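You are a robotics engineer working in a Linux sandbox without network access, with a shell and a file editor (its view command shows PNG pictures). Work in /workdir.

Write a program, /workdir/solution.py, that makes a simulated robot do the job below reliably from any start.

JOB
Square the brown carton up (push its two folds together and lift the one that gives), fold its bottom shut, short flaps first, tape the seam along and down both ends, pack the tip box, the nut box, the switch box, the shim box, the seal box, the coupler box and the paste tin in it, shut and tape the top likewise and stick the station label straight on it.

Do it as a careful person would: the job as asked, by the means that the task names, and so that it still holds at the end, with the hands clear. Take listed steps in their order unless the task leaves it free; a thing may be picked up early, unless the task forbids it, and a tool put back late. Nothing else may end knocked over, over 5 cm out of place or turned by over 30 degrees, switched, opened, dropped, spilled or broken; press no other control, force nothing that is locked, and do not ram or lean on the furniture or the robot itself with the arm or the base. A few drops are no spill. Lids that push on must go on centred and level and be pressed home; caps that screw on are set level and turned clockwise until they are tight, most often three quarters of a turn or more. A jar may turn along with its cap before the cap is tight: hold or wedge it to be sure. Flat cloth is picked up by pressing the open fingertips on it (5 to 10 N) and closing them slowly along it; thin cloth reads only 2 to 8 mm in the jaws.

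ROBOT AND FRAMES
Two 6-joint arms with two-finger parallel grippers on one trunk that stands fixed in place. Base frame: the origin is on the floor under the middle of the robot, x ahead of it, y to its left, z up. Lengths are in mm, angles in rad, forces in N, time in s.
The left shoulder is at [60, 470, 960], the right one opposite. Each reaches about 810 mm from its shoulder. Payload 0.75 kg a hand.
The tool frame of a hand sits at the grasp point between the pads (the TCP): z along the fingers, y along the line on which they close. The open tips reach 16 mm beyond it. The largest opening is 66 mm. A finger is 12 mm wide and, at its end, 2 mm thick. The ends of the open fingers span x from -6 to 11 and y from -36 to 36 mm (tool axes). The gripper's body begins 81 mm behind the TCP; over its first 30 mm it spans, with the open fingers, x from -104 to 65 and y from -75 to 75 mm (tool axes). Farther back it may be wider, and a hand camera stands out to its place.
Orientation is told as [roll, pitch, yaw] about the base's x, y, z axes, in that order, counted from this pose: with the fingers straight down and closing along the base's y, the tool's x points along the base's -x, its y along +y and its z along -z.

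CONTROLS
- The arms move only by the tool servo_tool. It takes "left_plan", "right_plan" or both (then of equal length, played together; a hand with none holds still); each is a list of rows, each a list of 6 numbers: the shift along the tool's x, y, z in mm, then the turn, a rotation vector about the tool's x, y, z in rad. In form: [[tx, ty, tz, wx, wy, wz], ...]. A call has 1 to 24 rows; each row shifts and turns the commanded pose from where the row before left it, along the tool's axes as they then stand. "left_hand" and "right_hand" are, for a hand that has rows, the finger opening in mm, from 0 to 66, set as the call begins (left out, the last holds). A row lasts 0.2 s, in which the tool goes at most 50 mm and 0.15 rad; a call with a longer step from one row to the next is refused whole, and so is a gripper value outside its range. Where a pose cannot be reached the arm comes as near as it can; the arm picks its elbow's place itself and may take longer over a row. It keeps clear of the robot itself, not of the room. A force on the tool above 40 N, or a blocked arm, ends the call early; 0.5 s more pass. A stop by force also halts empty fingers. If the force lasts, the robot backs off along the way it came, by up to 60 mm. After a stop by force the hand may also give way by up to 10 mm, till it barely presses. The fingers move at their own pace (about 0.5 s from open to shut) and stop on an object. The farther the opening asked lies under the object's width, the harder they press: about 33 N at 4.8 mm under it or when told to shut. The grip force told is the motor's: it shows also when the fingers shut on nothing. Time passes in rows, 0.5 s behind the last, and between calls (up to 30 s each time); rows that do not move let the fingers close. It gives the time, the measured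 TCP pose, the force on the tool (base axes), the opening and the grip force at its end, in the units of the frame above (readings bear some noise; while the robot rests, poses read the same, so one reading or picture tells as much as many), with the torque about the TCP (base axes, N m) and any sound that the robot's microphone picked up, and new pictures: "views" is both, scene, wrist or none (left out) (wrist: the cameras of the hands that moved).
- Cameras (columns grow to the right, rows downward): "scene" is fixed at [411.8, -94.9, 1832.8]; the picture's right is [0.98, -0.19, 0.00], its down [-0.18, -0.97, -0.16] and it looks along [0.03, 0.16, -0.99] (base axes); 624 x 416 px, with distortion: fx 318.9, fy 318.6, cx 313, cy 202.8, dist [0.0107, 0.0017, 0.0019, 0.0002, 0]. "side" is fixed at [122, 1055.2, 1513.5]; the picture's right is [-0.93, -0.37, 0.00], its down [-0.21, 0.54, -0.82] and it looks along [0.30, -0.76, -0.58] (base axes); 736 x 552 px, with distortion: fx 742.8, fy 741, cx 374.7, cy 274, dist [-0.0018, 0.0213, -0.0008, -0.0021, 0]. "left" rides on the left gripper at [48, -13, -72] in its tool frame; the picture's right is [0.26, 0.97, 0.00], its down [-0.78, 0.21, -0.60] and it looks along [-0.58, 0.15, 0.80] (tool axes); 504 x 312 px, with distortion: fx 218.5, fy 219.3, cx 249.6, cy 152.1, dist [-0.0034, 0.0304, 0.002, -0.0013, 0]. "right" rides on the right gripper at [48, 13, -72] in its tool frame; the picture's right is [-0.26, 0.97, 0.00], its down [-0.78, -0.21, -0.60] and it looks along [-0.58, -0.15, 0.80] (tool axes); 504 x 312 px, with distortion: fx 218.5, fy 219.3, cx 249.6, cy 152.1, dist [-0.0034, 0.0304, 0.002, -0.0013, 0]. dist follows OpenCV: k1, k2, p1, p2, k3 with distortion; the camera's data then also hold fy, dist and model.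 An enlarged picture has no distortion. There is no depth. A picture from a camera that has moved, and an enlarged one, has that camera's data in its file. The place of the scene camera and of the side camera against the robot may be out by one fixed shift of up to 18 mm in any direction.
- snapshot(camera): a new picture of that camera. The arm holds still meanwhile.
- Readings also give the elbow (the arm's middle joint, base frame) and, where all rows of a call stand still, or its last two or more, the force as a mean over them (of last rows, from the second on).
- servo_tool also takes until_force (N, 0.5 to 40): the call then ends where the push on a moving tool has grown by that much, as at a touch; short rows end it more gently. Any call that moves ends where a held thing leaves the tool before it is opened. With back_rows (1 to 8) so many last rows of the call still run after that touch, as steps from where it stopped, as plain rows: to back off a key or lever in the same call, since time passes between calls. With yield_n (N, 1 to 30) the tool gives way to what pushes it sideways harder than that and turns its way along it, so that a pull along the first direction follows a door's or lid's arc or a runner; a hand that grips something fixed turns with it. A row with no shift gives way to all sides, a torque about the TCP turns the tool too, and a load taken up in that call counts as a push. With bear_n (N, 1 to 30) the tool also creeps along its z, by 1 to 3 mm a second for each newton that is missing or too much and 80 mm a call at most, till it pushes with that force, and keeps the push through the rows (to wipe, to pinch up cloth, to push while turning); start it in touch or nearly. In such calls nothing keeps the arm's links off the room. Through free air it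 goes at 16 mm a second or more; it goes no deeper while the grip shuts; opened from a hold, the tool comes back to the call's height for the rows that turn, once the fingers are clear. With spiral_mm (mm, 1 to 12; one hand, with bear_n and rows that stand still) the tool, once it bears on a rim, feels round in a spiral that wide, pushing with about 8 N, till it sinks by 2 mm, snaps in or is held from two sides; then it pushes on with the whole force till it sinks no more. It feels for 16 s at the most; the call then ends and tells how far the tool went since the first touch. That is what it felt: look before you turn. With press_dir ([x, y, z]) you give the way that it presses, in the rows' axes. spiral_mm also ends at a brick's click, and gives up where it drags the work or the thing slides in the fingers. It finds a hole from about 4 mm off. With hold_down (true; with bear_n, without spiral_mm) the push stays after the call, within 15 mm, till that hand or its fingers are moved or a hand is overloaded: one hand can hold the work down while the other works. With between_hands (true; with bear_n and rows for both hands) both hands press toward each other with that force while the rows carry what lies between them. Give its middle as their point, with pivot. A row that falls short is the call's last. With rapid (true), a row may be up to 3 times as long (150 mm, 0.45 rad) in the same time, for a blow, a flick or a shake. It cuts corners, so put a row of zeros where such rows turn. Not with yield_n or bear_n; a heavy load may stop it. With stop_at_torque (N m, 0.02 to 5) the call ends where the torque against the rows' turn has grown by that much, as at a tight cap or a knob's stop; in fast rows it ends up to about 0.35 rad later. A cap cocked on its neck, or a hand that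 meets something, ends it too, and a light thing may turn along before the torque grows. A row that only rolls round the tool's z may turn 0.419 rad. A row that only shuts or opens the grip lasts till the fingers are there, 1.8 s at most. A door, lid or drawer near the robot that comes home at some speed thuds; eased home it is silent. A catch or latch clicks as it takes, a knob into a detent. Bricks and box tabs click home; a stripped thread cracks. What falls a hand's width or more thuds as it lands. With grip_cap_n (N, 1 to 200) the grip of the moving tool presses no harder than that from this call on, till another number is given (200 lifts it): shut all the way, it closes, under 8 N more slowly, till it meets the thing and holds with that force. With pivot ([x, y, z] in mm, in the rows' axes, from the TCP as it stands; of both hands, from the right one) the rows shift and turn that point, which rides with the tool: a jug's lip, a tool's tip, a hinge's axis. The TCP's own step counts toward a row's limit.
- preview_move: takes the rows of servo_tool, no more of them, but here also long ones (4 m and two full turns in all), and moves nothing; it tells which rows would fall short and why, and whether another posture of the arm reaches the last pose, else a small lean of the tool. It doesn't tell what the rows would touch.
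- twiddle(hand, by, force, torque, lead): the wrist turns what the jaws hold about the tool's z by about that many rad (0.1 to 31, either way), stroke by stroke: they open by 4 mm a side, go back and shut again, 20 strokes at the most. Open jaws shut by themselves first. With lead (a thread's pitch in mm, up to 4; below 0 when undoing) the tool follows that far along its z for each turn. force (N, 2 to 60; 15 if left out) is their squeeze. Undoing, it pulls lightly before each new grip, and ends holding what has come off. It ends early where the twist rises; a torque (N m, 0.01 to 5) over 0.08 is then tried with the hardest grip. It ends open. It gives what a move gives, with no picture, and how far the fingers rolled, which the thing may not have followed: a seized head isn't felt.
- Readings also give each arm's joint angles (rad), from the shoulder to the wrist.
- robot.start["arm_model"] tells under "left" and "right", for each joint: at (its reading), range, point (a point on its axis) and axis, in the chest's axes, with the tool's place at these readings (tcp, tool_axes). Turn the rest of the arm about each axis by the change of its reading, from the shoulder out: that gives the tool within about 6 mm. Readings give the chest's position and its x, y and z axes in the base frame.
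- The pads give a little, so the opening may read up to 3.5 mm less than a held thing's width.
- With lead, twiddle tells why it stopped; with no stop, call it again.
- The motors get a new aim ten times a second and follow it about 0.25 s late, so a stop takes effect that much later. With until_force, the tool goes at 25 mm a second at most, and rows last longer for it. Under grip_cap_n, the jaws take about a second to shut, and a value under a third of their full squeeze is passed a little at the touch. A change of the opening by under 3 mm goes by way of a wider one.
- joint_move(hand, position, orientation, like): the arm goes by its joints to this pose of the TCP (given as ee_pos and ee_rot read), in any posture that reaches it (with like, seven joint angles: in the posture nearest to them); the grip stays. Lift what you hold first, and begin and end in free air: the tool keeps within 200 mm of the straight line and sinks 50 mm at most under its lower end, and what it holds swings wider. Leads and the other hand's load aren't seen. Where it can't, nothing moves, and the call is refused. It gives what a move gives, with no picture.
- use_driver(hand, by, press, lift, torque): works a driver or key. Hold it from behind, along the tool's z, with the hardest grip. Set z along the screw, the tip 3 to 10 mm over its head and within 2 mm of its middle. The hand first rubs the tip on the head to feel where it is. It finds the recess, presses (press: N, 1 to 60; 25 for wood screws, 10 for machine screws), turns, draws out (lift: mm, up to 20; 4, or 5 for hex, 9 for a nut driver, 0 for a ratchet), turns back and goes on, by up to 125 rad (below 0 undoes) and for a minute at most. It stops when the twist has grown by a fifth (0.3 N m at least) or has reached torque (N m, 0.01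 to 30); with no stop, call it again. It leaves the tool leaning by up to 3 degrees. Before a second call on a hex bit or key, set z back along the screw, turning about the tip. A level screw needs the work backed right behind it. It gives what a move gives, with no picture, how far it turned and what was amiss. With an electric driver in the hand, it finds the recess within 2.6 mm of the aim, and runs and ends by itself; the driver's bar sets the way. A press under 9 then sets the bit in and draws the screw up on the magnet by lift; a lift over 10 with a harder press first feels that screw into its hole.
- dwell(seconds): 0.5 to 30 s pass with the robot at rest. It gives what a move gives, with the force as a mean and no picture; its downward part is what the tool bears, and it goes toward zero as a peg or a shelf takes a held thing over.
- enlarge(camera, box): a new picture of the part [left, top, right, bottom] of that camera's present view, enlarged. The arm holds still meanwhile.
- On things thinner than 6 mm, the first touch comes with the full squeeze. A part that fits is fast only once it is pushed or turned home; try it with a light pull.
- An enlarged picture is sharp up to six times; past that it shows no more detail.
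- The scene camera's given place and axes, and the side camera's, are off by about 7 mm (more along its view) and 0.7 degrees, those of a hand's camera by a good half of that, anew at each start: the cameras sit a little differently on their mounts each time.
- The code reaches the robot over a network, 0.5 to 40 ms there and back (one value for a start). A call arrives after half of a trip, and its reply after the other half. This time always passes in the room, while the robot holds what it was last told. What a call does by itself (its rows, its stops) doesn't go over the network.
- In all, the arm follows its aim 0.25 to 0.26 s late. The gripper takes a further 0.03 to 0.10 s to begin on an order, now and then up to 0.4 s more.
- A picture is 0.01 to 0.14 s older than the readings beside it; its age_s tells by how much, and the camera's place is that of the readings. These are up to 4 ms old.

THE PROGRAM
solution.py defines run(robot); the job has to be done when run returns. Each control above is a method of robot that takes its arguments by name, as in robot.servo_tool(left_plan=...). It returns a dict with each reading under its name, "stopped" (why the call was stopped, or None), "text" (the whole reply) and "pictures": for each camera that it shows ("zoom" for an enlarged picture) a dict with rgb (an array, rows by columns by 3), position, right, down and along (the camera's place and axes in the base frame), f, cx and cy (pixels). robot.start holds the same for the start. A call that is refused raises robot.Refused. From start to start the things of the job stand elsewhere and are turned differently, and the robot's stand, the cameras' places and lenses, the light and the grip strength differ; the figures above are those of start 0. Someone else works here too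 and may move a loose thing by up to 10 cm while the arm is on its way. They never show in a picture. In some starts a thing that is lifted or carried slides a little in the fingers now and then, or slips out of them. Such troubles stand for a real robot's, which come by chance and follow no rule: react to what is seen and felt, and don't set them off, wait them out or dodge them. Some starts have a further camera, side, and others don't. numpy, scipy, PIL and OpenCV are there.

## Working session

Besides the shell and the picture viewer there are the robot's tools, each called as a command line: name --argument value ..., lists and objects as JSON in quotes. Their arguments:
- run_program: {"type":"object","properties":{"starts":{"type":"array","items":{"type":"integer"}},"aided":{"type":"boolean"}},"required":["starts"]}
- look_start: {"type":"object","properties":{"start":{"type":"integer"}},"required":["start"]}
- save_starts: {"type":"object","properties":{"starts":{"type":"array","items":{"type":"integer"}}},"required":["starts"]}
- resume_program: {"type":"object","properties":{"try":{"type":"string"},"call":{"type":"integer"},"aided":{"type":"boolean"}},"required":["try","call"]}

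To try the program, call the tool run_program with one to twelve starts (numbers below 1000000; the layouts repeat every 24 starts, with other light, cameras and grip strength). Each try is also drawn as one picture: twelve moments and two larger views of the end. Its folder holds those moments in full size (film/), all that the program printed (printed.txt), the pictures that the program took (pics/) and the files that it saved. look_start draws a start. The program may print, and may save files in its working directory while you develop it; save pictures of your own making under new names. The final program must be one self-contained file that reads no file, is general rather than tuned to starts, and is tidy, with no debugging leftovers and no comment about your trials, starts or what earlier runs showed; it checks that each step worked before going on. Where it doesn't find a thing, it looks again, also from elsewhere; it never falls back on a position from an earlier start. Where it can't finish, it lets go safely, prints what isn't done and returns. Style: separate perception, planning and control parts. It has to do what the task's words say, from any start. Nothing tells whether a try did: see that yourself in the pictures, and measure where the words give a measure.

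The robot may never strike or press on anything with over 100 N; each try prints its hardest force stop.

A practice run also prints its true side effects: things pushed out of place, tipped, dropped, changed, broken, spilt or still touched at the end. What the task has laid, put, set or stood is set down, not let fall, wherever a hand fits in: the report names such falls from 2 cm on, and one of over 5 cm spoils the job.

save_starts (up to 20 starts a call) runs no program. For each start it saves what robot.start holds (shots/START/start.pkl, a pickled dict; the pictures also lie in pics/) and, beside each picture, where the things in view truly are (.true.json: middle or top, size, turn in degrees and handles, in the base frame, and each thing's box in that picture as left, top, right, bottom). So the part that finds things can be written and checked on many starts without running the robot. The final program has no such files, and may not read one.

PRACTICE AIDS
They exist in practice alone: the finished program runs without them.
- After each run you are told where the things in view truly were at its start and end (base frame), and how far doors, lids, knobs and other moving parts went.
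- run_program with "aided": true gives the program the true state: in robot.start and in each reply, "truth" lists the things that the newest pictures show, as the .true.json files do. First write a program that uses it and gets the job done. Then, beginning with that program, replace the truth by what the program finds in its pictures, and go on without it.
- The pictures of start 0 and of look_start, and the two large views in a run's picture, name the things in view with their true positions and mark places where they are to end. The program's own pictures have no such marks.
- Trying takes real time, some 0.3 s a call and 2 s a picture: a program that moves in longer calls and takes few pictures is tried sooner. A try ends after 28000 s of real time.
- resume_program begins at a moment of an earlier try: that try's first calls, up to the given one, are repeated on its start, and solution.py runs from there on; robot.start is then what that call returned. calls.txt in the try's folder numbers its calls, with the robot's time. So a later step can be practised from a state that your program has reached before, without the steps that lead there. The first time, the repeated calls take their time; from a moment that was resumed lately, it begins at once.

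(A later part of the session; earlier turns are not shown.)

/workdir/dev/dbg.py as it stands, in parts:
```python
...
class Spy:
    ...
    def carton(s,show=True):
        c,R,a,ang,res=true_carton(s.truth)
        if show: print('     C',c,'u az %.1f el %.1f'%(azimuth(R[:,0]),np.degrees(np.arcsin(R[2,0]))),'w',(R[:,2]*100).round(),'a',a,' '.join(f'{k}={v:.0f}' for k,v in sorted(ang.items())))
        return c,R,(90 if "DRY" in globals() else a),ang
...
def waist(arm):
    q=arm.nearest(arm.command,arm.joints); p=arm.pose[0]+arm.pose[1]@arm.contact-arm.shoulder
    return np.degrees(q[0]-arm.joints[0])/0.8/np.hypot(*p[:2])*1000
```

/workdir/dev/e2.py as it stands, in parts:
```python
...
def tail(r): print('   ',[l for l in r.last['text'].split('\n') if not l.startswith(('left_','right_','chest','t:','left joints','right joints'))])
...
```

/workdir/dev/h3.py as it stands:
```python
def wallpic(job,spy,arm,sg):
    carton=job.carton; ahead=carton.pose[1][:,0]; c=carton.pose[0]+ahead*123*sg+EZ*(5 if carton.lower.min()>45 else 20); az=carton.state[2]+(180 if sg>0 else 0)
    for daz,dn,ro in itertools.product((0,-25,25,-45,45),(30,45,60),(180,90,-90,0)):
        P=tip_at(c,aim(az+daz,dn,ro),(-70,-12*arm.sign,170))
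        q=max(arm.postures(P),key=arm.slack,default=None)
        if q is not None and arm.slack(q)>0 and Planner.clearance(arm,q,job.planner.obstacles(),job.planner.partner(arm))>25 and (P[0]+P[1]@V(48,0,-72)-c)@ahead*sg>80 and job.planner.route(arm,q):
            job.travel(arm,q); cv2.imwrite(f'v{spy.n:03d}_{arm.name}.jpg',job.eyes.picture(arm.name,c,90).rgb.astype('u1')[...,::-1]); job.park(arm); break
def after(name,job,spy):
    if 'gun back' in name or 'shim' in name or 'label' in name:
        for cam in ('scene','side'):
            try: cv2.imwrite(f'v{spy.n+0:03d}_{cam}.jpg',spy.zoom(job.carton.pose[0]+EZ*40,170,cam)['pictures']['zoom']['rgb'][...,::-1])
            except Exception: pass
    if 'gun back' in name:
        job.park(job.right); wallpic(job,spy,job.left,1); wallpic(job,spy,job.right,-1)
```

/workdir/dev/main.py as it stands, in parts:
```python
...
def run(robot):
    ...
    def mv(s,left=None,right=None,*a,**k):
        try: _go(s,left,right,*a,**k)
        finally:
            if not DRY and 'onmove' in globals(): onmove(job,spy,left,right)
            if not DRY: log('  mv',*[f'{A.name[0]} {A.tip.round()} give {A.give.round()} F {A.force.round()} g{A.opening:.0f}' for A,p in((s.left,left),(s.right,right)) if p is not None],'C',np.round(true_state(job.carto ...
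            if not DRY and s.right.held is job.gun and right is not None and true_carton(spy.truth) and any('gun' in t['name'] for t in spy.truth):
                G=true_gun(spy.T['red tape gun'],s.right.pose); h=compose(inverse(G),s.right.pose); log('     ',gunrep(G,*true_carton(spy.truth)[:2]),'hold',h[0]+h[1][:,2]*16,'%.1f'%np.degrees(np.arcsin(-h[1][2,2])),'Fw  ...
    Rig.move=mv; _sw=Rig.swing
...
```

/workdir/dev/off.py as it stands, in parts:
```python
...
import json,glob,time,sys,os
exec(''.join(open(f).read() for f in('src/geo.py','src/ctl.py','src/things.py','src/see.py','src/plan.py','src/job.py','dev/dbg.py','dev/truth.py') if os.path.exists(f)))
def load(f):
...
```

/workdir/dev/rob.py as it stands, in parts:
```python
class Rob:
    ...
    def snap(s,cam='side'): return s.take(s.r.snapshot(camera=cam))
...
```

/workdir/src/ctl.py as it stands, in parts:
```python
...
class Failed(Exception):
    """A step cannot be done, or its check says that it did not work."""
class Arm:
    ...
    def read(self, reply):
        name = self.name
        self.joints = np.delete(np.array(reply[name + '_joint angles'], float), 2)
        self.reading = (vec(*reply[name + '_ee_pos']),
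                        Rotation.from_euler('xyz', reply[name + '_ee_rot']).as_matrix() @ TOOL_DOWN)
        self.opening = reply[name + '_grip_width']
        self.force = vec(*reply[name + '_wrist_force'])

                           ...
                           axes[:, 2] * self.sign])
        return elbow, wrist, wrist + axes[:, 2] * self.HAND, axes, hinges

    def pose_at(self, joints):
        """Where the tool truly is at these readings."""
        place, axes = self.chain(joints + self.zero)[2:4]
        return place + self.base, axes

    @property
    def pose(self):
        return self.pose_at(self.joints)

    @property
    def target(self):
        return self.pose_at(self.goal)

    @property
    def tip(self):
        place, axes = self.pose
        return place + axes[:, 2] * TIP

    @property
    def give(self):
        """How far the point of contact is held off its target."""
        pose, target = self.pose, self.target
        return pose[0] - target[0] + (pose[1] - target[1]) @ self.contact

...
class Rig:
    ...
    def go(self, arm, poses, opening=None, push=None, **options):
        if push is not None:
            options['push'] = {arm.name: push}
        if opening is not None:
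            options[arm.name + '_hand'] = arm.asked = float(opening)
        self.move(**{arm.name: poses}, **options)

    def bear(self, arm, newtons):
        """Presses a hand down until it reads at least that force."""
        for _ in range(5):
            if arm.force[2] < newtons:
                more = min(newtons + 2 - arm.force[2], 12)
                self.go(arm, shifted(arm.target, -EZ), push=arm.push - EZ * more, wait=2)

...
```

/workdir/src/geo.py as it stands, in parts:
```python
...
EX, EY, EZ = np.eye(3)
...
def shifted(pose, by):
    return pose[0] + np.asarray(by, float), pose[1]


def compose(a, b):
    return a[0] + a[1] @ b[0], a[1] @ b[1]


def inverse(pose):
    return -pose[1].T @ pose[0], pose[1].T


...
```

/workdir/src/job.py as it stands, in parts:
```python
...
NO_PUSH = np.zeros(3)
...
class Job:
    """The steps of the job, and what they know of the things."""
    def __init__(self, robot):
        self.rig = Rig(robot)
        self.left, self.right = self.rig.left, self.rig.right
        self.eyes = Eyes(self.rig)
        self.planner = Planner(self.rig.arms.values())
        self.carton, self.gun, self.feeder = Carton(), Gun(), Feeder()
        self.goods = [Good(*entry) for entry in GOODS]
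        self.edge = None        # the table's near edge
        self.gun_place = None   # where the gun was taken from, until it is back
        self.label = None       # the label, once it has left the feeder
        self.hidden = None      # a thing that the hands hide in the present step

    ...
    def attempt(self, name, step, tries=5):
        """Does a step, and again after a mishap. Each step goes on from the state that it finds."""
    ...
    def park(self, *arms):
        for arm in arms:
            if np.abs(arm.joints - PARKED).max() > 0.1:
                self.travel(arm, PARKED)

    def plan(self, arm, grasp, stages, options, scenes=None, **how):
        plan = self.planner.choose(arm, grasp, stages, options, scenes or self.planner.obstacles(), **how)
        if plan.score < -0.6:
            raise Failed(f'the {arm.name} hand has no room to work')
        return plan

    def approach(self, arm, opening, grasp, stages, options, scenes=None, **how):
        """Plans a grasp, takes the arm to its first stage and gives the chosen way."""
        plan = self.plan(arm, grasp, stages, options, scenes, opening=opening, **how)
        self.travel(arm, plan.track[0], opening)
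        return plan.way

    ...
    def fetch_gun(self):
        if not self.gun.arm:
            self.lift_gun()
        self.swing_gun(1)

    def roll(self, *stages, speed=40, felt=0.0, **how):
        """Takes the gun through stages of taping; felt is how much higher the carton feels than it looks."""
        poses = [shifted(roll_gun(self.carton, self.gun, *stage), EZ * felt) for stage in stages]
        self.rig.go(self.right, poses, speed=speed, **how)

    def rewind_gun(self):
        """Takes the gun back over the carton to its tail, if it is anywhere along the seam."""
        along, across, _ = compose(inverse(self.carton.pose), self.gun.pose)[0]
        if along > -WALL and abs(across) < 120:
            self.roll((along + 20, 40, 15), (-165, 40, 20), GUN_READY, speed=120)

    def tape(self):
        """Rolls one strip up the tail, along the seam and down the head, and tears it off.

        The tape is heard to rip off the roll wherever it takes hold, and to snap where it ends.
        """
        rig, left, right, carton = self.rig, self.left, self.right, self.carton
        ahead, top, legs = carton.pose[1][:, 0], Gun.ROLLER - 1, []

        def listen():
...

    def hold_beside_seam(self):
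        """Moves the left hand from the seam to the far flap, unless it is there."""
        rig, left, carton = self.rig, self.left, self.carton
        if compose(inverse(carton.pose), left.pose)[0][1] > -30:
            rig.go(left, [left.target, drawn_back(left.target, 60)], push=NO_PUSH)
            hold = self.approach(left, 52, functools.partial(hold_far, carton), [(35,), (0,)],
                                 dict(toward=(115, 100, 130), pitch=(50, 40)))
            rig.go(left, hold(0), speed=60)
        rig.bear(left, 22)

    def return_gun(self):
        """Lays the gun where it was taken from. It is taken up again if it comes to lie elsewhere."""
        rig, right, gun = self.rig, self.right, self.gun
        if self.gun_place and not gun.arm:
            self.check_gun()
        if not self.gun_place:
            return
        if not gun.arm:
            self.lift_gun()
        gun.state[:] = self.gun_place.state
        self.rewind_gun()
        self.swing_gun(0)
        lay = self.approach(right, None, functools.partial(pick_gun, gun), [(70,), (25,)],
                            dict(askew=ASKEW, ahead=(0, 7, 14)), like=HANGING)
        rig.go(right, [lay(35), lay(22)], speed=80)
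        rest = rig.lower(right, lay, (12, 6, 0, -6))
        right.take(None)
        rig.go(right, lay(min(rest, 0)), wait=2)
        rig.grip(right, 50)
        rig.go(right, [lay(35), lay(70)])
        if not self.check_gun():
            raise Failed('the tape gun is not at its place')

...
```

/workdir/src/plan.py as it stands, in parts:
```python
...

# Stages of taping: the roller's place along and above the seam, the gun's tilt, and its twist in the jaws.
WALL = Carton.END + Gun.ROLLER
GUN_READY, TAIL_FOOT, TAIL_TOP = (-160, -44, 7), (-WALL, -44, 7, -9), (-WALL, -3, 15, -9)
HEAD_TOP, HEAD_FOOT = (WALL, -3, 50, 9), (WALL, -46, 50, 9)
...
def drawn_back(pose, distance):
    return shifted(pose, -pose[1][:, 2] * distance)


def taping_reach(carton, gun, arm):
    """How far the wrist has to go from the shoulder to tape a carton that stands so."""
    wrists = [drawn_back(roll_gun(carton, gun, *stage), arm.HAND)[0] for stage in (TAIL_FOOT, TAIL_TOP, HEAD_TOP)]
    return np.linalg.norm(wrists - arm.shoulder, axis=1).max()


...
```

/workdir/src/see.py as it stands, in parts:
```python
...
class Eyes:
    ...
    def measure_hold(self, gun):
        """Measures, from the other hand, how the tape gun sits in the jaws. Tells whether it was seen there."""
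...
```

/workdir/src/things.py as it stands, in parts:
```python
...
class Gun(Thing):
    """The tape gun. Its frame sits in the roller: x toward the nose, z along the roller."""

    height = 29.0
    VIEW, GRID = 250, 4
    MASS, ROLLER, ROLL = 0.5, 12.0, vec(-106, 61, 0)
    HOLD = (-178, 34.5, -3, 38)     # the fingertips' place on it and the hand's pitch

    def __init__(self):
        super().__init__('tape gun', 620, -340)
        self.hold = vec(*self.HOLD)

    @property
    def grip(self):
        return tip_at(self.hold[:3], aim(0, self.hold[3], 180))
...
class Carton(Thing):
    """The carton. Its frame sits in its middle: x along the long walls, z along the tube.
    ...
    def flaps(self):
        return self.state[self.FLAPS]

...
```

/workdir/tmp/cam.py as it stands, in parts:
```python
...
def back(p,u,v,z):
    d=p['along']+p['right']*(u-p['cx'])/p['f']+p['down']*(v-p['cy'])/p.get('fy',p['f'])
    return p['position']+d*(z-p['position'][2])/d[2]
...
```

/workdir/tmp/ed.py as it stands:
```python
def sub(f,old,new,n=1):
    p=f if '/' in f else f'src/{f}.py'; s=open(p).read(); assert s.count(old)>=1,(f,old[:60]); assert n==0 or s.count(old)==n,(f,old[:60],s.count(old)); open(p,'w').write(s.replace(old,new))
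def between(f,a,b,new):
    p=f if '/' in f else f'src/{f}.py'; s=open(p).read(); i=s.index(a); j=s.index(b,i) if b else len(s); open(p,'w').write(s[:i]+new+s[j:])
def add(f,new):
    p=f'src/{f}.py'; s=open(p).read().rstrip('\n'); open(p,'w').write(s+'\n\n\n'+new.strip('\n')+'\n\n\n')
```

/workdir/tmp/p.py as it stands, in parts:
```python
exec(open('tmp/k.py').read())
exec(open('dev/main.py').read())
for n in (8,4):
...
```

```bash
cd /workdir && ./dl 056_start5 213 252 230
```

```text
[214 333s] STEP 7 taping the bottom
[215 335s] mv r [539 -114 1062] give [-2 -1 -4] F [16 8 1] g22 C [383 -52 159 92 0 90 90 90 _]
[215 335s] roller [-155.7 -15.4 -44.6] tilt 6 cant -6.8 skew -1.3 hold [-176.2 30.9 -3.6] 31.6 Fw 0.5
[216 335s] hold True 0.40 26 [-176.7 34.5 -3.6 31.7] true [-176.2 30.9 -3.6] 31.6 roller err [0.8 -2.6 0.1]
[217 337s] mv r [519 -103 1063] give [2 2 -1] F [-11 -8 -9] g22 C [383 -52 159 92 0 90 90 90 _]
[217 337s] roller [-133.4 0.1 -43.7] tilt 6 cant 0.9 skew 0.4 hold [-176 31 -3.9] 31.9 Fw 0.3
[218 339s] !! ['heard: rip']
[218 339s] mv r [515 -104 1061] give [5 -7 -4] F [-4 -9 -9] g24 C [383 -52 159 92 0 90 90 90 _]
[218 339s] roller [-131.5 6.1 -46.6] tilt 6 cant 0.1 skew -2.8 hold [-177.2 29.9 -3.9] 32.0 Fw 7.9
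[219 341s] !! ['heard: rip']
[219 341s] mv r [486 -89 1100] give [-2 1 -5] F [20 8 2] g26 C [383 -52 159 92 0 90 90 90 _]
[219 341s] roller [-133.6 22.2 -8.7] tilt 17 cant 7.1 skew -12.2 hold [-180.6 31.1 -6.6] 37.3 Fw 7.5
[220 342s] mv r [494 -96 1102] give [0 0 -3] F [14 10 0] g22 C [383 -52 159 92 0 90 90 90 _]
[220 342s] roller [-133.6 18.8 -9.2] tilt 14 cant 3.0 skew 1.6 hold [-181.5 30.9 -7.6] 35.9 Fw 1.1
[221 344s] mv r [481 -91 1124] give [0 0 0] F [12 12 4] g22 C [383 -52 159 92 0 90 90 90 _]
[221 344s] roller [-111.2 18.2 11.8] tilt 11 cant 3.1 skew 1.1 hold [-181.3 31.1 -7.4] 35.8 Fw 0.1
[222 346s] mv r [482 -93 1123] give [3 -1 3] F [2 2 2] g22 C [383 -52 159 92 0 90 90 90 _]
[222 346s] roller [-114.7 20.4 10.5] tilt 12 cant 2.9 skew 0.8 hold [-182.2 31.4 -8.1] 36.1 Fw 0.7
[223 347s] mv r [484 -95 1120] give [5 -7 -3] F [-8 -8 -4] g22 C [383 -52 159 92 0 90 90 90 _]
[223 347s] roller [-117.8 21.7 7.5] tilt 12 cant 3.1 skew 1.6 hold [-182 31.1 -7.7] 35.5 Fw 1.9
[224 349s] mv r [466 -95 1119] give [33 -25 -1] F [12 4 5] g23 C [383 -52 159 92 0 90 90 90 _]
[224 349s] roller [-116.2 24.6 8.1] tilt 17 cant 2.1 skew 1.4 hold [-181.4 30.5 -7.3] 34.3 Fw 6.5
[225 351s] !! ['heard: snap, rip, rip']
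[225 351s] mv r [404 -64 1120] give [4 -2 4] F [8 6 11] g22 C [383 -52 159 92 0 90 90 90 _]
[225 351s] roller [6.5 13.9 11] tilt 0 cant 0.8 skew 0.5 hold [-180.2 31.1 -8.1] 33.9 Fw 1.9
[226 353s] mv l [280 -11 968] give [2 0 0] F [1 -9 -2] g52 C [383 -52 159 92 0 90 90 90 _]
[226 353s] plan left 0.98 ('hold_far', {'toward': 115, 'pitch': 50}, ([0.8, 0.4, 1.5, 0.6, 0.8, -1.1])) 0.0s slack 0.79 q2@3/4 step 0.04 room (19, 1, 'sph13@[352 34 955]')
[230 360s] mv l [391 9 934] give [1 0 2] F [1 1 6] g52 C [383 -52 159 92 0 90 90 90 90]
[231 362s] mv l [392 9 935] give [1 -1 4] F [1 -1 12] g52 C [383 -52 159 92 0 90 90 90 90]
[232 363s] mv l [392 9 935] give [1 -1 4] F [6 -4 23] g52 C [383 -52 159 92 0 90 90 90 90]
[233 366s] !! ['heard: rip']
[233 366s] mv r [318 -28 1123] give [4 -1 1] F [6 7 6] g22 C [383 -52 159 92 0 90 90 90 90]
[233 366s] roller [64.6 11.3 10.8] tilt 11 cant 1.0 skew 0.8 hold [-181.7 31.2 -7.3] 33.7 Fw 1.8
[234 368s] !! ['heard: rip, rip']
[234 368s] mv r [274 -11 1124] give [6 -2 0] F [2 -3 -2] g22 C [383 -52 159 92 0 90 90 90 90]
[234 368s] roller [110.4 11.4 10.6] tilt 12 cant 1.0 skew 0.4 hold [-182.3 31.4 -7.1] 33.7 Fw 2.4
[235 372s] mv r [153 36 1096] give [-3 2 -3] F [3 -10 -8] g22 C [383 -52 159 92 0 90 90 90 90]
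[235 372s] roller [144.6 10.2 11.8] tilt 43 cant 0.1 skew 1.4 hold [-183 32 -6.7] 33.7 Fw 0.9
[236 373s] mv r [145 36 1065] give [-4 -1 -6] F [1 1 0] g22 C [383 -52 159 92 0 90 90 90 90]
[236 373s] roller [138.7 12.7 -9.8] tilt 48 cant 0.1 skew 1.3 hold [-184.1 31.9 -6.5] 33.5 Fw 0.9
[237 375s] mv r [149 35 1064] give [-3 -1 -12] F [-6 -2 -5] g26 C [385 -51 160 92 0 90 90 90 90]
[237 375s] roller [141.6 17.7 -17.5] tilt 46 cant -7.5 skew 15.0 hold [-186.6 32 -7.8] 38.7 Fw -8.3
[238 377s] !! ['heard: snap']
[238 377s] mv r [149 35 1024] give [-3 -2 -8] F [-7 2 1] g26 C [385 -51 160 92 0 90 90 90 90]
[238 377s] roller [140.8 18.1 -57.3] tilt 46 cant -8.2 skew 15.8 hold [-186.7 32.3 -7.6] 38.9 Fw -8.4
[239 378s] mv r [148 36 1021] give [1 -2 -4] F [-2 11 -6] g24 C [385 -51 160 92 0 90 90 90 90]
[239 378s] roller [153.1 14.4 -68.8] tilt 42 cant -2.7 skew 7.5 hold [-186.8 31.6 -8.4] 35.5 Fw 0.9
[240 382s] mv r [188 22 1146] give [-2 3 2] F [0 0 -9] g22 C [385 -51 160 92 0 90 90 90 90]
[240 382s] roller [221.2 16.3 30.5] tilt 6 cant 2.0 skew 2.0 hold [-185.3 30.8 -10.4] 35.4 Fw 0.2
[242 388s] mv r [540 -112 1060] give [-1 0 -4] F [-12 -7 -9] g22 C [385 -51 160 92 0 90 90 90 90]
[242 388s] roller [-147.3 23.4 -51.6] tilt 4 cant 3.0 skew 2.5 hold [-182.8 30.5 -10.9] 35.5 Fw 0.1
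[242] PRINT While taping the bottom: the strip has a gap ['riprip', 'snap, rip, rip', 'riprip, rip', 'snap']
[243 389s] mv r [540 -112 1060] give [-1 0 -4] F [-12 -6 -9] g22 C [385 -51 160 92 0 90 90 90 90]
[243 389s] roller [-147 23.3 -51.5] tilt 3 cant 3.0 skew 2.5 hold [-182.7 30.4 -11] 35.5 Fw 0.1
[244 391s] mv r [523 -140 1115] give [1 2 1] F [2 3 -8] g22 C [385 -51 160 92 0 90 90 90 90]
[244 391s] roller [-140.8 52.2 2] tilt 4 cant 2.3 skew 3.8 hold [-183.6 31.2 -10.8] 35.4 Fw 0.4
[245 393s] mv r [506 -168 1166] give [1 2 1] F [4 2 -8] g22 C [385 -51 160 92 0 90 90 90 90]
[245 393s] roller [-135.2 85.2 52.9] tilt 4 cant 2.1 skew 2.1 hold [-183 31.6 -11.4] 35.2 Fw 0.4
[246 393s] see carton True 0.99 189 [379.5 -51.2 160.1 92.7 0 90 90 90 90] ERR [-5.5 0.1 0.4 0.5 0 0.3 0 0.1 0]
[247 398s] mv r [545 -109 1062] give [3 1 -2] F [-5 -2 -5] g22 C [385 -51 160 92 0 90 90 90 90]
[247 398s] roller [-152 18 -50.1] tilt 4 cant 2.7 skew 0.2 hold [-182.7 31.5 -11] 35.4 Fw 0.3
[248 398s] hold False 0.00 0 [-176.7 34.5 -3.6 31.7] true [-182.8 30.7 -10.5] 35.0 roller err [-4.8 3.7 -16.6]
[249 399s] mv r [520 -103 1061] give [1 -2 -3] F [16 8 0] g22 C [385 -51 160 92 0 90 90 90 90]
[249 399s] roller [-132.1 21.8 -53] tilt 6 cant 2.9 skew 0.2 hold [-184.4 30.9 -10.9] 35.6 Fw 1.0
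[250 401s] mv r [512 -92 1060] give [-3 4 -5] F [-7 -10 -10] g25 C [385 -51 160 92 0 90 90 90 90]
[250 401s] roller [-132.6 29.3 -54.1] tilt 9 cant 7.1 skew -9.6 hold [-186.6 31 -11.7] 39.3 Fw 6.1
[251 403s] mv r [486 -83 1102] give [-6 5 -4] F [20 8 2] g25 C [384 -51 159 92 0 90 90 90 90]
[251 403s] roller [-133.4 32.7 -11.6] tilt 17 cant 9.2 skew -9.7 hold [-187.7 30.5 -12.7] 40.2 Fw 6.7
[252 405s] mv r [495 -91 1102] give [-3 3 -4] F [14 11 2] g22 C [384 -51 159 92 0 90 90 90 90]
[252 405s] roller [-133.5 25.1 -15.9] tilt 14 cant 4.0 skew 0.1 hold [-189 31.1 -14] 36.8 Fw 0.2
```

```bash
cd /workdir && for r in runs/05[1-5]_*; do echo $r; ./tl $(basename $r) | cut -c1-2600; done; grep -n "def true_gun" -A14 dev/truth.py; grep -n "def gunrep" -A6 dev/*.py | head -20; grep -n "def waist" -A6 dev/*.py | head
```

```text
runs/051_start7
198 -133 1 -84 t-1 s0.8 F0.8 g(1 0 -2)  | 199 -131 2 -86 t2 s-1.2 F5.3 g(-4 4 -4)  | 200 -132 2 -87 t6 s-1.3 F5.8 g(-5 4 -3)  | 201 -133 0 -79 t7 s-1.7 F5.6 g(-4 5 -3)  | 202 -133 0 -72 t7 s-3.4 F5.5 g(-3 5 -2)  | 203 -131 -2 -65 t6 s-0.3 F5.2 g(-4 6 -2)  | 204 -133 -3 -55 t7 s-1.9 F5.2 g(-4 7 0)  | 205 -133 -4 -48 t7 s-1.8 F5.1 g(-4 8 1) RIP | 206 -132 -3 -39 t7 s-1.9 F5.0 g(-4 6 3) RIP | 207 -134 -3 -38 t7 s-0.8 F5.0 g(-5 6 -3)  | 208 -132 -3 -31 t7 s-2.0 F4.9 g(-5 6 -3)  | 209 -133 -3 -24 t7 s-2.0 F4.9 g(-4 6 -3)  | 210 -130 -3 -17 t6 s-1.3 F4.8 g(-5 6 -3) RIP | 211 -132 -1 -11 t7 s-3.5 F4.8 g(-5 6 -5)  | 213 -133 1 13 t9 s2.1 F0.8 g(-2 0 -5)  | 214 -110 -2 12 t12 s1.1 F0.3 g(0 3 2)  | 215 -108 1 11 t11 s-0.5 F0.3 g(-1 2 3) RIP | 216 -110 0 10 t12 s0.4 F0.3 g(0 3 0)  | 217 -108 0 10 t12 s0.3 F1.4 g(4 -2 0)  | 218 -104 4 10 t12 s-0.2 F1.9 g(6 -4 0)  | 219 -95 4 10 t12 s-0.3 F1.6 g(5 -4 0)  | 220 -89 1 10 t12 s1.3 F1.5 g(6 -3 0) RIP | 221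 -81 3 10 t12 s-0.3 F1.6 g(6 -4 0)  | 222 -74 1 10 t12 s1.3 F1.7 g(5 -2 0)  | 223 -66 4 10 t11 s0.4 F1.8 g(5 -3 0) RIP | 224 -61 3 10 t12 s-0.2 F2.0 g(6 -4 0)  | 225 10 2 12 t-1 s-0.5 F0.6 g(4 -1 0) RIP | 234 70 3 10 t22 s0.0 F2.1 g(3 -2 -1) RIP, RIP | 235 114 2 10 t35 s0.2 F1.9 g(4 -1 1) RIP | 236 137 1 8 t41 s0.9 F1.5 g(-2 3 -2)  | 237 139 5 -7 t45 s1.0 F1.7 g(-2 0 -6)  | 238 138 2 -12 t41 s2.4 F-3.6 g(7 -4 -5)  | 239 139 0 -17 t38 s1.1 F-4.6 g(5 -3 -5) RIP | 240 140 0 -23 t38 s1.5 F-4.6 g(6 -3 -4) RIP | 241 139 0 -32 t38 s1.6 F-4.6 g(5 -3 -6)  | 242 137 0 -32 t39 s1.2 F-5.6 g(6 -1 0) SNAP | 243 138 0 -34 t41 s1.0 F-6.8 g(8 2 6)  | 244 138 1 -33 t42 s0.3 F-7.8 g(7 5 11)  | 245 140 6 -56 t39 s2.1 F-5.3 g(6 -2 -2)  | 246 139 6 -62 t39 s2.0 F-5.4 g(5 -2 -2)  | 247 141 6 -68 t39 s2.1 F-5.9 g(4 -1 0)  | 248 142 5 -74 t39 s1.6 F-6.6 g(3 1 1)  | 249 144 7 -79 t39 s0.9 F-7.2 g(1 2 3)  | 250 164 8 -79 t38 s1.0 F0.9 g(-2 3 -1)  | 251 179 6 -76 t33 s0.5 F0.5 g(-1 4 1)  | 252 196 8 -78 t33 s0.7 F1.0 g(-2 3 -1)  | 253 207 8 -78 t34 s0.9 F1.2 g(-2 2 -1)  | 254 213 6 34 t6 s-0.1 F0.3 g(0 3 1)  | 256 214 5 36 t5 s0.9 F-126.0 g(-336 222 -5)  | 
runs/052_start5
216 -138 1 -47 t-8 s0.3 F-0.3 g(2 0 -2)  | 217 -134 2 -48 t-8 s-0.6 F1.5 g(-1 0 -3)  | 218 -131 3 -39 t-8 s-0.4 F1.4 g(0 0 -4)  | 219 -137 0 -44 t-8 s0.1 F-0.3 g(2 1 0)  | 220 -133 2 -49 t-8 s-1.2 F2.0 g(-1 1 -2) RIP | 221 -132 1 -38 t-7 s0.3 F1.8 g(-1 3 -3)  | 221 -132 1 -38 t-7 s0.3 F1.8 g(-1 3 -3)  | 
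runs/053_start5
216 -132 2 -46 t11 s0.5 F0.3 g(-2 1 -3)  | 217 -133 2 -46 t13 s-1.5 F3.4 g(-2 1 -4)  | 218 -132 -1 -46 t12 s-1.9 F2.0 g(-3 5 -3)  | 219 -132 -1 -46 t10 s-0.7 F2.1 g(-3 5 -2)  | 220 -132 -2 -46 t8 s-0.7 F2.0 g(-3 5 -2)  | 221 -132 0 -45 t6 s-1.9 F2.2 g(-3 4 -2)  | 222 -132 0 -46 t4 s-1.8 F2.1 g(-4 5 -2)  | 223 -132 -2 -46 t2 s-0.4 F1.6 g(-3 6 -3)  | 224 -132 -1 -45 t-0 s-1.4 F1.6 g(-4 5 -2)  | 225 -132 -2 -47 t-2 s-1.2 F1.8 g(-3 6 -3)  | 226 -133 1 -46 t-0 s-1.4 F3.2 g(-5 4 -2)  | 227 -132 -1 -40 t-0 s-1.4 F2.6 g(-4 6 -3)  | 228 -132 -2 -36 t-0 s-0.2 F2.3 g(-4 6 -2)  | 229 -132 -2 -32 t-0 s-0.2 F2.3 g(-4 6 -3)  | 230 -132 -2 -27 t-0 s-0.2 F2.3 g(-4 5 -3)  | 231 -132 -2 -23 t-0 s-0.1 F2.3 g(-4 6 -4)  | 232 -133 -2 -18 t-0 s-0.2 F2.3 g(-4 6 -4)  | 233 -131 -1 -12 t-0 s-1.4 F2.3 g(-4 5 -3)  | 234 -131 -1 -8 t-0 s-1.3 F2.4 g(-4 5 -4)  | 235 -132 1 -3 t0 s-2.1 F2.4 g(-4 5 -3)  | 236 -134 9 -37 t-0 s-1.3 F0.3 g(0 0 0)  | 
runs/054_start7
199 -134 -5 -49 t0 s7.8 F1.9 g(2 -2 -4)  | 200 -134 -5 -49 t0 s7.8 F1.8 g(2 -1 -4)  | 201 -133 -5 -41 t0 s6.8 F2.2 g(3 -1 1)  | 202 -135 -4 -47 t1 s8.1 F3.2 g(1 -2 -1)  | 203 -134 -6 -40 t1 s6.0 F3.4 g(2 1 4)  | 204 -133 -4 -47 t1 s6.6 F4.1 g(0 1 -1)  | 205 -132 -6 -40 t2 s5.7 F4.5 g(-2 3 3) RIP | 208 -132 -3 -30 t1 s2.8 F-0.1 g(0 5 -1) RIP | 209 -131 -2 -28 t1 s1.4 F0.4 g(0 6 -1)  | 210 -132 -1 -26 t1 s2.2 F1.3 g(-1 5 -2)  | 211 -132 2 -36 t1 s1.6 F2.2 g(-3 1 -7)  | 212 -132 -1 -31 t1 s1.2 F2.9 g(-2 3 -6)  | 213 -130 0 -34 t1 s1.4 F3.8 g(-2 3 -6)  | 214 -132 -2 -29 t2 s1.9 F4.5 g(-2 4 -3)  | 215 -132 -1 -34 t2 s0.9 F5.0 g(-5 4 -5) RIP | 217 -132 5 -12 t1 s-3.3 F0.0 g(-1 6 -2)  | 218 -132 5 -10 t1 s-3.5 F0.6 g(-1 5 0)  | 219 -132 5 -8 t1 s-3.7 F1.2 g(-1 5 -1)  | 220 -132 6 -16 t1 s-3.1 F2.1 g(-2 3 -5)  | 221 -132 6 -11 t1 s-3.1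 F3.0 g(-1 4 -2)  | 222 -134 6 -14 t2 s-3.7 F3.9 g(-2 2 -3)  | 223 -133 5 -9 t2 s-4.0 F4.6 g(-1 4 -1)  | 224 -134 7 -18 t2 s-5.1 F5.1 g(-5 4 -6) RIP | 
runs/055_start5
216 -132 1 -47 t0 s-1.4 F2.4 g(0 2 -1)  | 217 -134 0 -49 t1 s-0.6 F3.0 g(-1 4 -2)  | 218 -132 -4 -56 t2 s-0.8 F3.5 g(-5 8 -8)  | 219 -133 -3 -53 t4 s-1.2 F2.8 g(-8 8 -4)  | 220 -131 -1 -53 t3 s-1.4 F4.0 g(-3 3 -4)  | 221 -132 1 -54 t2 s-2.2 F4.6 g(0 0 -4)  | 222 -131 4 -54 t1 s-1.5 F5.4 g(5 -4 -3)  | 223 -131 6 -54 t0 s-2.4 F6.1 g(10 -8 -4)  | 224 -132 8 -55 t-1 s-2.1 F6.7 g(15 -11 -5)  | 225 -131 8 -58 t-2 s-0.3 F7.5 g(18 -15 -5)  | 226 -132 8 -59 t-1 s-2.2 F7.6 g(22 -14 -5)  | 231 -144 3 -52 t-0 s-0.5 F0.4 g(0 -1 -2)  | 
dev/dbg.py:81:def gunrep(G,k,K):
dev/dbg.py-82-    u=K[:,0]*np.sign(-K[:,0]@G[1][:,1]); B=np.column_stack([u,np.cross(EZ,u),EZ]); p=(G[0]-k)@B-V(0,0,52.25); M=B.T@G[1]
dev/dbg.py-83-    return 'roller %s tilt %.0f cant %.1f skew %.1f'%(p,np.degrees(np.arctan2(-M[0,0],-M[2,0])),np.degrees(M[2,2]),np.degrees(M[0,2]))
dev/dbg.py-84-def waist(arm):
dev/dbg.py-85-    q=arm.nearest(arm.command,arm.joints); p=arm.pose[0]+arm.pose[1]@arm.contact-arm.shoulder
dev/dbg.py-86-    return np.degrees(q[0]-arm.joints[0])/0.8/np.hypot(*p[:2])*1000
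dev/dbg.py:84:def waist(arm):
dev/dbg.py-85-    q=arm.nearest(arm.command,arm.joints); p=arm.pose[0]+arm.pose[1]@arm.contact-arm.shoulder
dev/dbg.py-86-    return np.degrees(q[0]-arm.joints[0])/0.8/np.hypot(*p[:2])*1000
```

```bash
cd /workdir && cat tmp/ed.py
python3 - <<'E'
s=open('src/ctl.py').read()
s=s.replace('''    @property
    def load(self):''','''    @property
    def side_force(self):
        """How hard the hand presses sideways, told by how far the soft waist joint is held back."""
        place, axes = self.pose
        lever = np.hypot(*(place + axes @ self.contact - self.shoulder)[:2]) / 1000
        return abs(np.degrees(self.goal + self.lead - self.joints)[0]) / self.SOFTNESS[0] / lever

    @property
    def load(self):''')
open('src/ctl.py','w').write(s)
s=open('src/plan.py').read()
a=s.index("# Stages of taping"); b=s.index("BENCH =")
s=s[:a]+'''# Stages of taping: the roller's place along and above the seam, and the gun's tilt.
WALL, SEAM = Carton.END + Gun.ROLLER, Gun.ROLLER - 1
GUN_READY = -160, -44, 7
UP_TAIL = [(-WALL, up, tilt) for up, tilt in ((-46, 6), (-32, 7), (-20, 9), (-8, 12))]
FIRST_HALF = [(-109, SEAM, 12), (-107, SEAM, 12), (-60, SEAM, 8), (10, SEAM, 0)]
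SECOND_HALF = [(65, SEAM, 12), (114, SEAM, 12)]
DOWN_HEAD = [(WALL, up, tilt) for up, tilt in ((-8, 52), (-20, 54), (-32, 55), (-46, 55))]

'''+s[b:]
s=s.replace("for stage in (TAIL_FOOT, TAIL_TOP, HEAD_TOP)]","for stage in UP_TAIL + DOWN_HEAD]")
open('src/plan.py','w').write(s)
s=open('src/job.py').read()
a=s.index("    def tape(self):"); b=s.index("    def hold_beside_seam")
s=s[:a]+'''    def tape_wall(self, stages, felt=0.0):
        """Rolls the gun along an end wall, just hard enough for the tape: more would pry the jaws open."""
        right, out, effort = self.right, np.sign(stages[0][0]), 5.5
        self.roll(stages[0], felt=felt)
        for stage in stages:
            for _ in range(4):
                self.roll((*stage, 0.9 * out * effort), felt=felt - right.give[2],
                          push=-out * effort * self.carton.pose[1][:, 0])
                missing = Gun.PRESS - right.side_force
                effort = min(effort + missing, 12)
                if missing < 0.3:
                    break
        self.roll(stages[-1], felt=felt, push=NO_PUSH, speed=80)

    def tape_seam(self, stages, felt=0.0):
        """Rolls the gun along the seam, and gives how much higher that feels than it looks."""
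        for stage in stages:
            self.roll(stage, felt=felt, push=-10 * EZ, wait=1)
            felt = np.clip(felt + self.right.give[2], -14, 14)
        return felt

    def tape(self):
        """Rolls one strip up the tail, along the seam and down the head, and tears it off.

        The tape is heard to rip off the roll wherever it takes hold, and to snap where it ends.
        """
        rig, left, legs = self.rig, self.left, []

        def listen():
            legs.append(rig.heard)
            rig.heard = ''

        if not self.gun.arm:
            self.fetch_gun()
        self.rewind_gun()
        rig.bear(left, 20)
        self.roll(GUN_READY)
        self.eyes.measure_hold(self.gun)
        rig.heard = ''
        self.tape_wall(UP_TAIL)
        listen()
        self.eyes.measure_hold(self.gun)
        self.roll((-WALL, SEAM + 13, 17), (-109, SEAM + 13, 12), (-109, SEAM + 4, 12))
        felt = self.tape_seam(FIRST_HALF)
        listen()
        if 'rip' not in legs[-1]:
            raise Failed('the tape does not take hold')
        self.hold_beside_seam()
        felt = self.tape_seam(SECOND_HALF, felt)
        listen()
        self.roll((WALL - 10, SEAM + 6, 20), (WALL + 4, SEAM + 6, 45), felt=felt, push=NO_PUSH, speed=80)
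        self.tape_wall(DOWN_HEAD, felt)
        listen()
        self.roll((WALL + 20, -46, 50), (WALL + 90, -40, 20), (WALL + 70, 35, 10), speed=90)
        self.rewind_gun()
        print(legs)
        left.steady = False
        rig.go(left, [left.target, drawn_back(shifted(left.target, EZ * 40), 60)], push=NO_PUSH)
        self.park(left)

'''+s[b:]
open('src/job.py','w').write(s)
s=open('src/things.py').read()
s=s.replace("""    HOLD = (-178, 34.5, -3, 38) ""","""    PRESS = 6.0                     # the force on the roller at which the tape takes hold
    HOLD = (-178, 34.5, -3, 38) """)
open('src/things.py','w').write(s)
s=open('dev/main.py').read()
s=s.replace("%waist(s.right)","%s.right.side_force")
open('dev/main.py','w').write(s)
E
./mk h3.py last=9 runs/050_start5:7
```

```text
def sub(f,old,new,n=1):
    p=f if '/' in f else f'src/{f}.py'; s=open(p).read(); assert s.count(old)>=1,(f,old[:60]); assert n==0 or s.count(old)==n,(f,old[:60],s.count(old)); open(p,'w').write(s.replace(old,new))
def between(f,a,b,new):
    p=f if '/' in f else f'src/{f}.py'; s=open(p).read(); i=s.index(a); j=s.index(b,i) if b else len(s); open(p,'w').write(s[:i]+new+s[j:])
def add(f,new):
    p=f'src/{f}.py'; s=open(p).read().rstrip('\n'); open(p,'w').write(s+'\n\n\n'+new.strip('\n')+'\n\n\n')
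runs/050_start5 call 213
```

resume_program --try "050_start5" --call 213 --aided true

```text
start 5: the program ran to its end; ended at 437 s after 67 calls; force stops 0; side effects: none; picture: runs/057_start5/film.png
truly, at the start (base frame, mm): brown carton middle [354.0, 113.0, 742.0], turned -69.0 degrees; tip box middle [288.0, 299.0, 756.0], turned -112.0 degrees; brown carton inside top [312.0, 97.0, 828.0], turned -69.0 degrees; nut box middle [286.0, 424.0, 758.0], turned -112.0 degrees; switch box middle [375.0, 306.0, 754.0], turned -68.0 degrees; shim box middle [398.0, 400.0, 751.0], turned -88.0 degrees; seal box middle [469.0, 326.0, 755.0], turned -81.0 degrees; coupler box middle [493.0, 426.0, 755.0], turned -119.0 degrees; paste tin middle [551.0, 311.0, 757.0], turned -91.0 degrees; station label middle [328.0, -451.0, 815.0], turned -120.0 degrees; brown carton back bottom flap middle [327.0, -79.0, 752.0], turned to 0.0 degrees (shut 90.0, open 0.0); brown carton front bottom flap middle [266.0, 79.0, 742.0], turned to 0.0 degrees (shut 90.0, open 0.0); brown carton left bottom flap middle [257.0, 113.0, 749.0], turned to 0.0 degrees (shut 90.0, open 0.0); brown carton back wall middle [414.0, -46.0, 752.0], turned to 178.0 degrees (shut 90.0, open 0.0); brown carton left wall middle [341.0, 146.0, 749.0], turned to 2.0 degrees (shut 90.0, open 0.0); brown carton back top flap middle [502.0, -12.0, 752.0], turned to 0.0 degrees (shut 90.0, open 0.0)
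truly, at the end (base frame, mm): brown carton middle [350.0, -129.0, 876.0], turned -21.0 degrees; tip box middle [288.0, 299.0, 756.0], turned -112.0 degrees; brown carton inside top [381.0, -48.0, 921.0], turned -21.0 degrees; nut box middle [286.0, 424.0, 758.0], turned -112.0 degrees; switch box middle [375.0, 306.0, 754.0], turned -68.0 degrees; shim box middle [398.0, 400.0, 751.0], turned -88.0 degrees; seal box middle [469.0, 326.0, 755.0], turned -81.0 degrees; coupler box middle [493.0, 426.0, 755.0], turned -119.0 degrees; paste tin middle [551.0, 311.0, 757.0], turned -91.0 degrees; station label middle [328.0, -451.0, 815.0], turned -120.0 degrees; label feeder middle [351.0, -464.0, 777.0], turned -120.0 degrees
truly, parts that move: brown carton back bottom flap turns from 90 (shut) to 0 (open) degrees: 0 at the start, 0 to 90.3 on the way, 90.3 at the end; brown carton front bottom flap turns from 90 (shut) to 0 (open) degrees: 0 at the start, 0 to 90.3 on the way, 90.2 at the end; brown carton left bottom flap turns from 90 (shut) to 0 (open) degrees: 0 at the start, 0 to 90 on the way, 90 at the end; brown carton back wall turns from 90 (shut) to 0 (open) degrees: 178 at the start, 92.2 to 178 on the way, 92.2 at the end; brown carton left wall turns from 90 (shut) to 0 (open) degrees: 2 at the start, 2 to 87.8 on the way, 87.8 at the end; brown carton back top flap turns from 90 (shut) to 0 (open) degrees: 0 at the start, 0 to 0 on the way, 0 at the end; brown carton right bottom flap turns from 90 (shut) to 0 (open) degrees: 90 at the start, 90 to 90 on the way, 90 at the end; brown carton right wall turns from 90 (shut) to 0 (open) degrees: 87.8 at the start, 87.8 to 87.8 on the way, 87.8 at the end
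['ripriprip', 'ripriprip, rip', 'riprip, rip', 'ripriprip']
OK t=437 real=165
```

```bash
cd /workdir && ./tl 057_start5; grep -h "hold [TF]\|see tape" runs/057_start5/dev.txt | cut -c1-200; ls runs/057_start5/v*; ./vv 2 runs/057_start5/v*
```

```text
215 -155 -15 -45 t6 s-1.3 F0.2 g(-2 0 -5)  | 217 -134 0 -47 t6 s0.9 F0.3 g(2 3 -1)  | 218 -132 1 -50 t7 s-1.4 F2.9 g(-1 4 -3)  | 219 -132 3 -48 t5 s-2.0 F5.9 g(5 -1 -4) RIP | 220 -131 5 -27 t6 s-2.6 F7.4 g(5 -3 1) RIP | 221 -130 4 -26 t8 s-1.4 F6.4 g(1 -2 -5)  | 222 -132 5 -12 t12 s-1.1 F6.0 g(-1 -3 -6) RIP | 223 -132 4 -13 t11 s-1.1 F0.4 g(-1 0 -3)  | 225 -106 0 11 t11 s0.7 F0.0 g(1 1 -1) RIP | 226 -106 1 11 t11 s0.7 F0.0 g(1 3 3)  | 227 -103 5 11 t11 s-1.0 F0.5 g(-1 -1 0)  | 228 -63 6 11 t8 s-0.0 F1.6 g(4 -4 0) RIP | 229 7 5 11 t-0 s-0.3 F1.6 g(5 -1 1) RIP, RIP | 238 65 5 11 t11 s-0.1 F1.4 g(3 -1 0) RIP | 239 111 5 10 t12 s-0.4 F1.4 g(6 -2 1) RIP, RIP | 240 144 4 13 t43 s0.2 F0.4 g(-4 2 -3)  | 241 139 5 -15 t50 s0.0 F0.2 g(-4 0 -6)  | 242 140 3 -13 t48 s0.0 F3.5 g(-2 0 -8) RIP | 243 137 1 -9 t50 s2.6 F6.5 g(-5 2 -10)  | 244 138 3 -18 t52 s2.8 F6.9 g(-5 0 -10)  | 245 138 4 -33 t52 s2.0 F5.6 g(-3 -1 -9) RIP | 246 138 4 -32 t53 s2.2 F6.0 g(-4 -1 -10)  | 247 138 5 -46 t52 s2.3 F6.4 g(-4 -1 -9) RIP | 248 147 5 -63 t48 s1.1 F0.1 g(1 -2 -3)  | 249 221 0 30 t6 s-0.3 F0.0 g(-1 3 0) SNAP | 251 -145 4 -52 t3 s0.1 F0.4 g(-1 -2 -5)  | 
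[216 335s] hold True 0.38 25 [-175.6   34.5   -3.6   31.6] true [-175.4   31.4   -4.1] 31.6 roller err [ 0.4 -1.9 -1.1]
[224 344s] hold False 0.46 11 [-175.6   34.5   -3.6   31.6] true [-178.9   31.1   -3.5] 31.9 roller err [-3.  -2.  -1.5]
[265 420s] see tape gun True 0.97 33 [ 610.4 -286.2   14. ] ERR [-5.3  2.7  0. ]
runs/057_start5/v052_scene.jpg
runs/057_start5/v054_side.jpg
runs/057_start5/v059_left.jpg
runs/057_start5/v062_right.jpg
```

View /workdir/tmp/a.png

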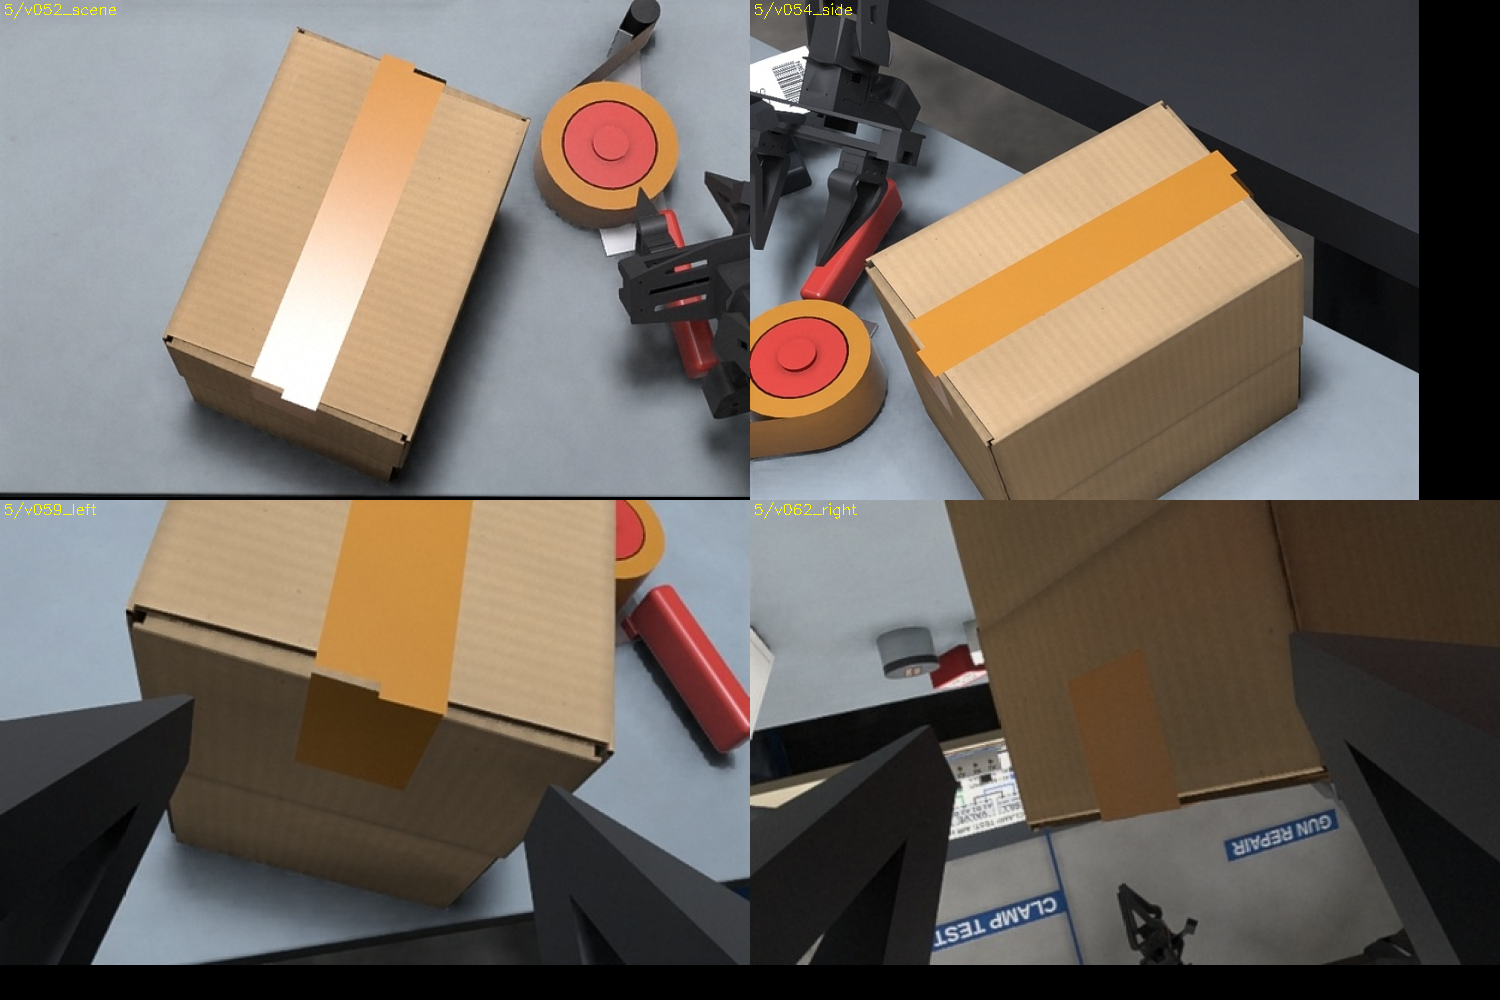

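```bash
cd /workdir && python3 - <<'E'
exec(open('tmp/ed.py').read())
between('job',"    def tape(self):","    def return_gun",'''    def listen(self, part, rips):
        """Checks that the tape was heard to rip off the roll all over a part of the strip, and not to snap."""
        heard, self.rig.heard = self.rig.heard, ''
        if part in self.gaps and 'rip' in heard or heard.count('rip') >= rips and 'snap' not in heard:
            self.taped.add(part)
        if part not in self.taped:
            self.gaps |= {part} if 'rip' in heard else set()
            raise Failed(f'the tape has not taken hold on the {part}')

    def tape(self):
        """Rolls one strip up the tail, along the seam and down the head, and tears it off."""
        rig, left, carton = self.rig, self.left, self.carton
        if not self.gun.arm:
            self.fetch_gun()
        self.rewind_gun()
        if compose(inverse(carton.pose), left.pose)[0][1] < -30:
            self.shift_hold(functools.partial(straddle, carton, 90), pitch=(38, 48))
        rig.bear(left, 20)
        self.roll(GUN_READY)
        self.eyes.measure_hold(self.gun)
        rig.heard = ''
        self.tape_wall(UP_TAIL)
        self.listen('tail', 3)
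        self.roll((-WALL, SEAM + 14, 17), (-109, SEAM + 14, 12), (-109, SEAM + 6, 12))
        felt = self.tape_seam(FIRST_HALF)
        self.listen('first half', 3)
        self.shift_hold(functools.partial(hold_far, carton), toward=(115, 100, 130), pitch=(50, 40))
        rig.bear(left, 22)
        felt = self.tape_seam(SECOND_HALF, felt)
        self.listen('second half', 2)
        self.roll((WALL - 10, SEAM + 6, 20), (WALL + 4, SEAM + 6, 45), felt=felt, push=NO_PUSH, speed=80)
        self.tape_wall(DOWN_HEAD, felt)
        self.listen('head', 3)
        self.rewind_gun()
        self.taped, self.gaps, left.steady = set(), set(), False
        rig.go(left, [left.target, drawn_back(shifted(left.target, EZ * 40), 60)], push=NO_PUSH)
        self.park(left)

    def shift_hold(self, grasp, **options):
        """Moves the left hand to another spot on the shut flaps."""
        self.rig.go(self.left, [self.left.target, drawn_back(self.left.target, 60)], push=NO_PUSH)
        hold = self.approach(self.left, 52, grasp, [(35,), (0,)], options)
        self.rig.go(self.left, hold(0), speed=60)

''')
between('job',"    def rewind_gun","    def tape_wall",'''    def rewind_gun(self):
        """Takes the gun off the carton, so that the tape snaps, and back over it to the tail."""
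        along, across, up = compose(inverse(self.carton.pose), self.gun.pose)[0]
        if along > -WALL + 8 and abs(across) < 120:
            self.rig.go(self.right, self.right.target, push=NO_PUSH)
            down_head = along > 0 and up < Carton.TOP
            away = [(WALL + 20, -40, 50), (WALL + 90, -35, 20)] if down_head else []
            self.roll(*away, (along + 70 * down_head, 40, 12), (-165, 40, 20), GUN_READY, speed=110)

''')
sub('job',"""        self.label = None  ""","""        self.taped, self.gaps = set(), set()    # the parts of the present strip that are whole, and that are not
        self.label = None  """)
E
cat > dev/e30.py <<'E'
def experiment(job,spy):
    L=Job.listen; n=[0]
    def li(s,part,r):
        print(part,repr(s.rig.heard)); L(s,part,r)
        if part=='head' and not n[0]: n[0]=1; raise Failed('test')
    Job.listen=li
    job.attempt('tape',job.tape,2)
E
./mk e30.py runs/050_start5:7
```

```text
runs/050_start5 call 213
```

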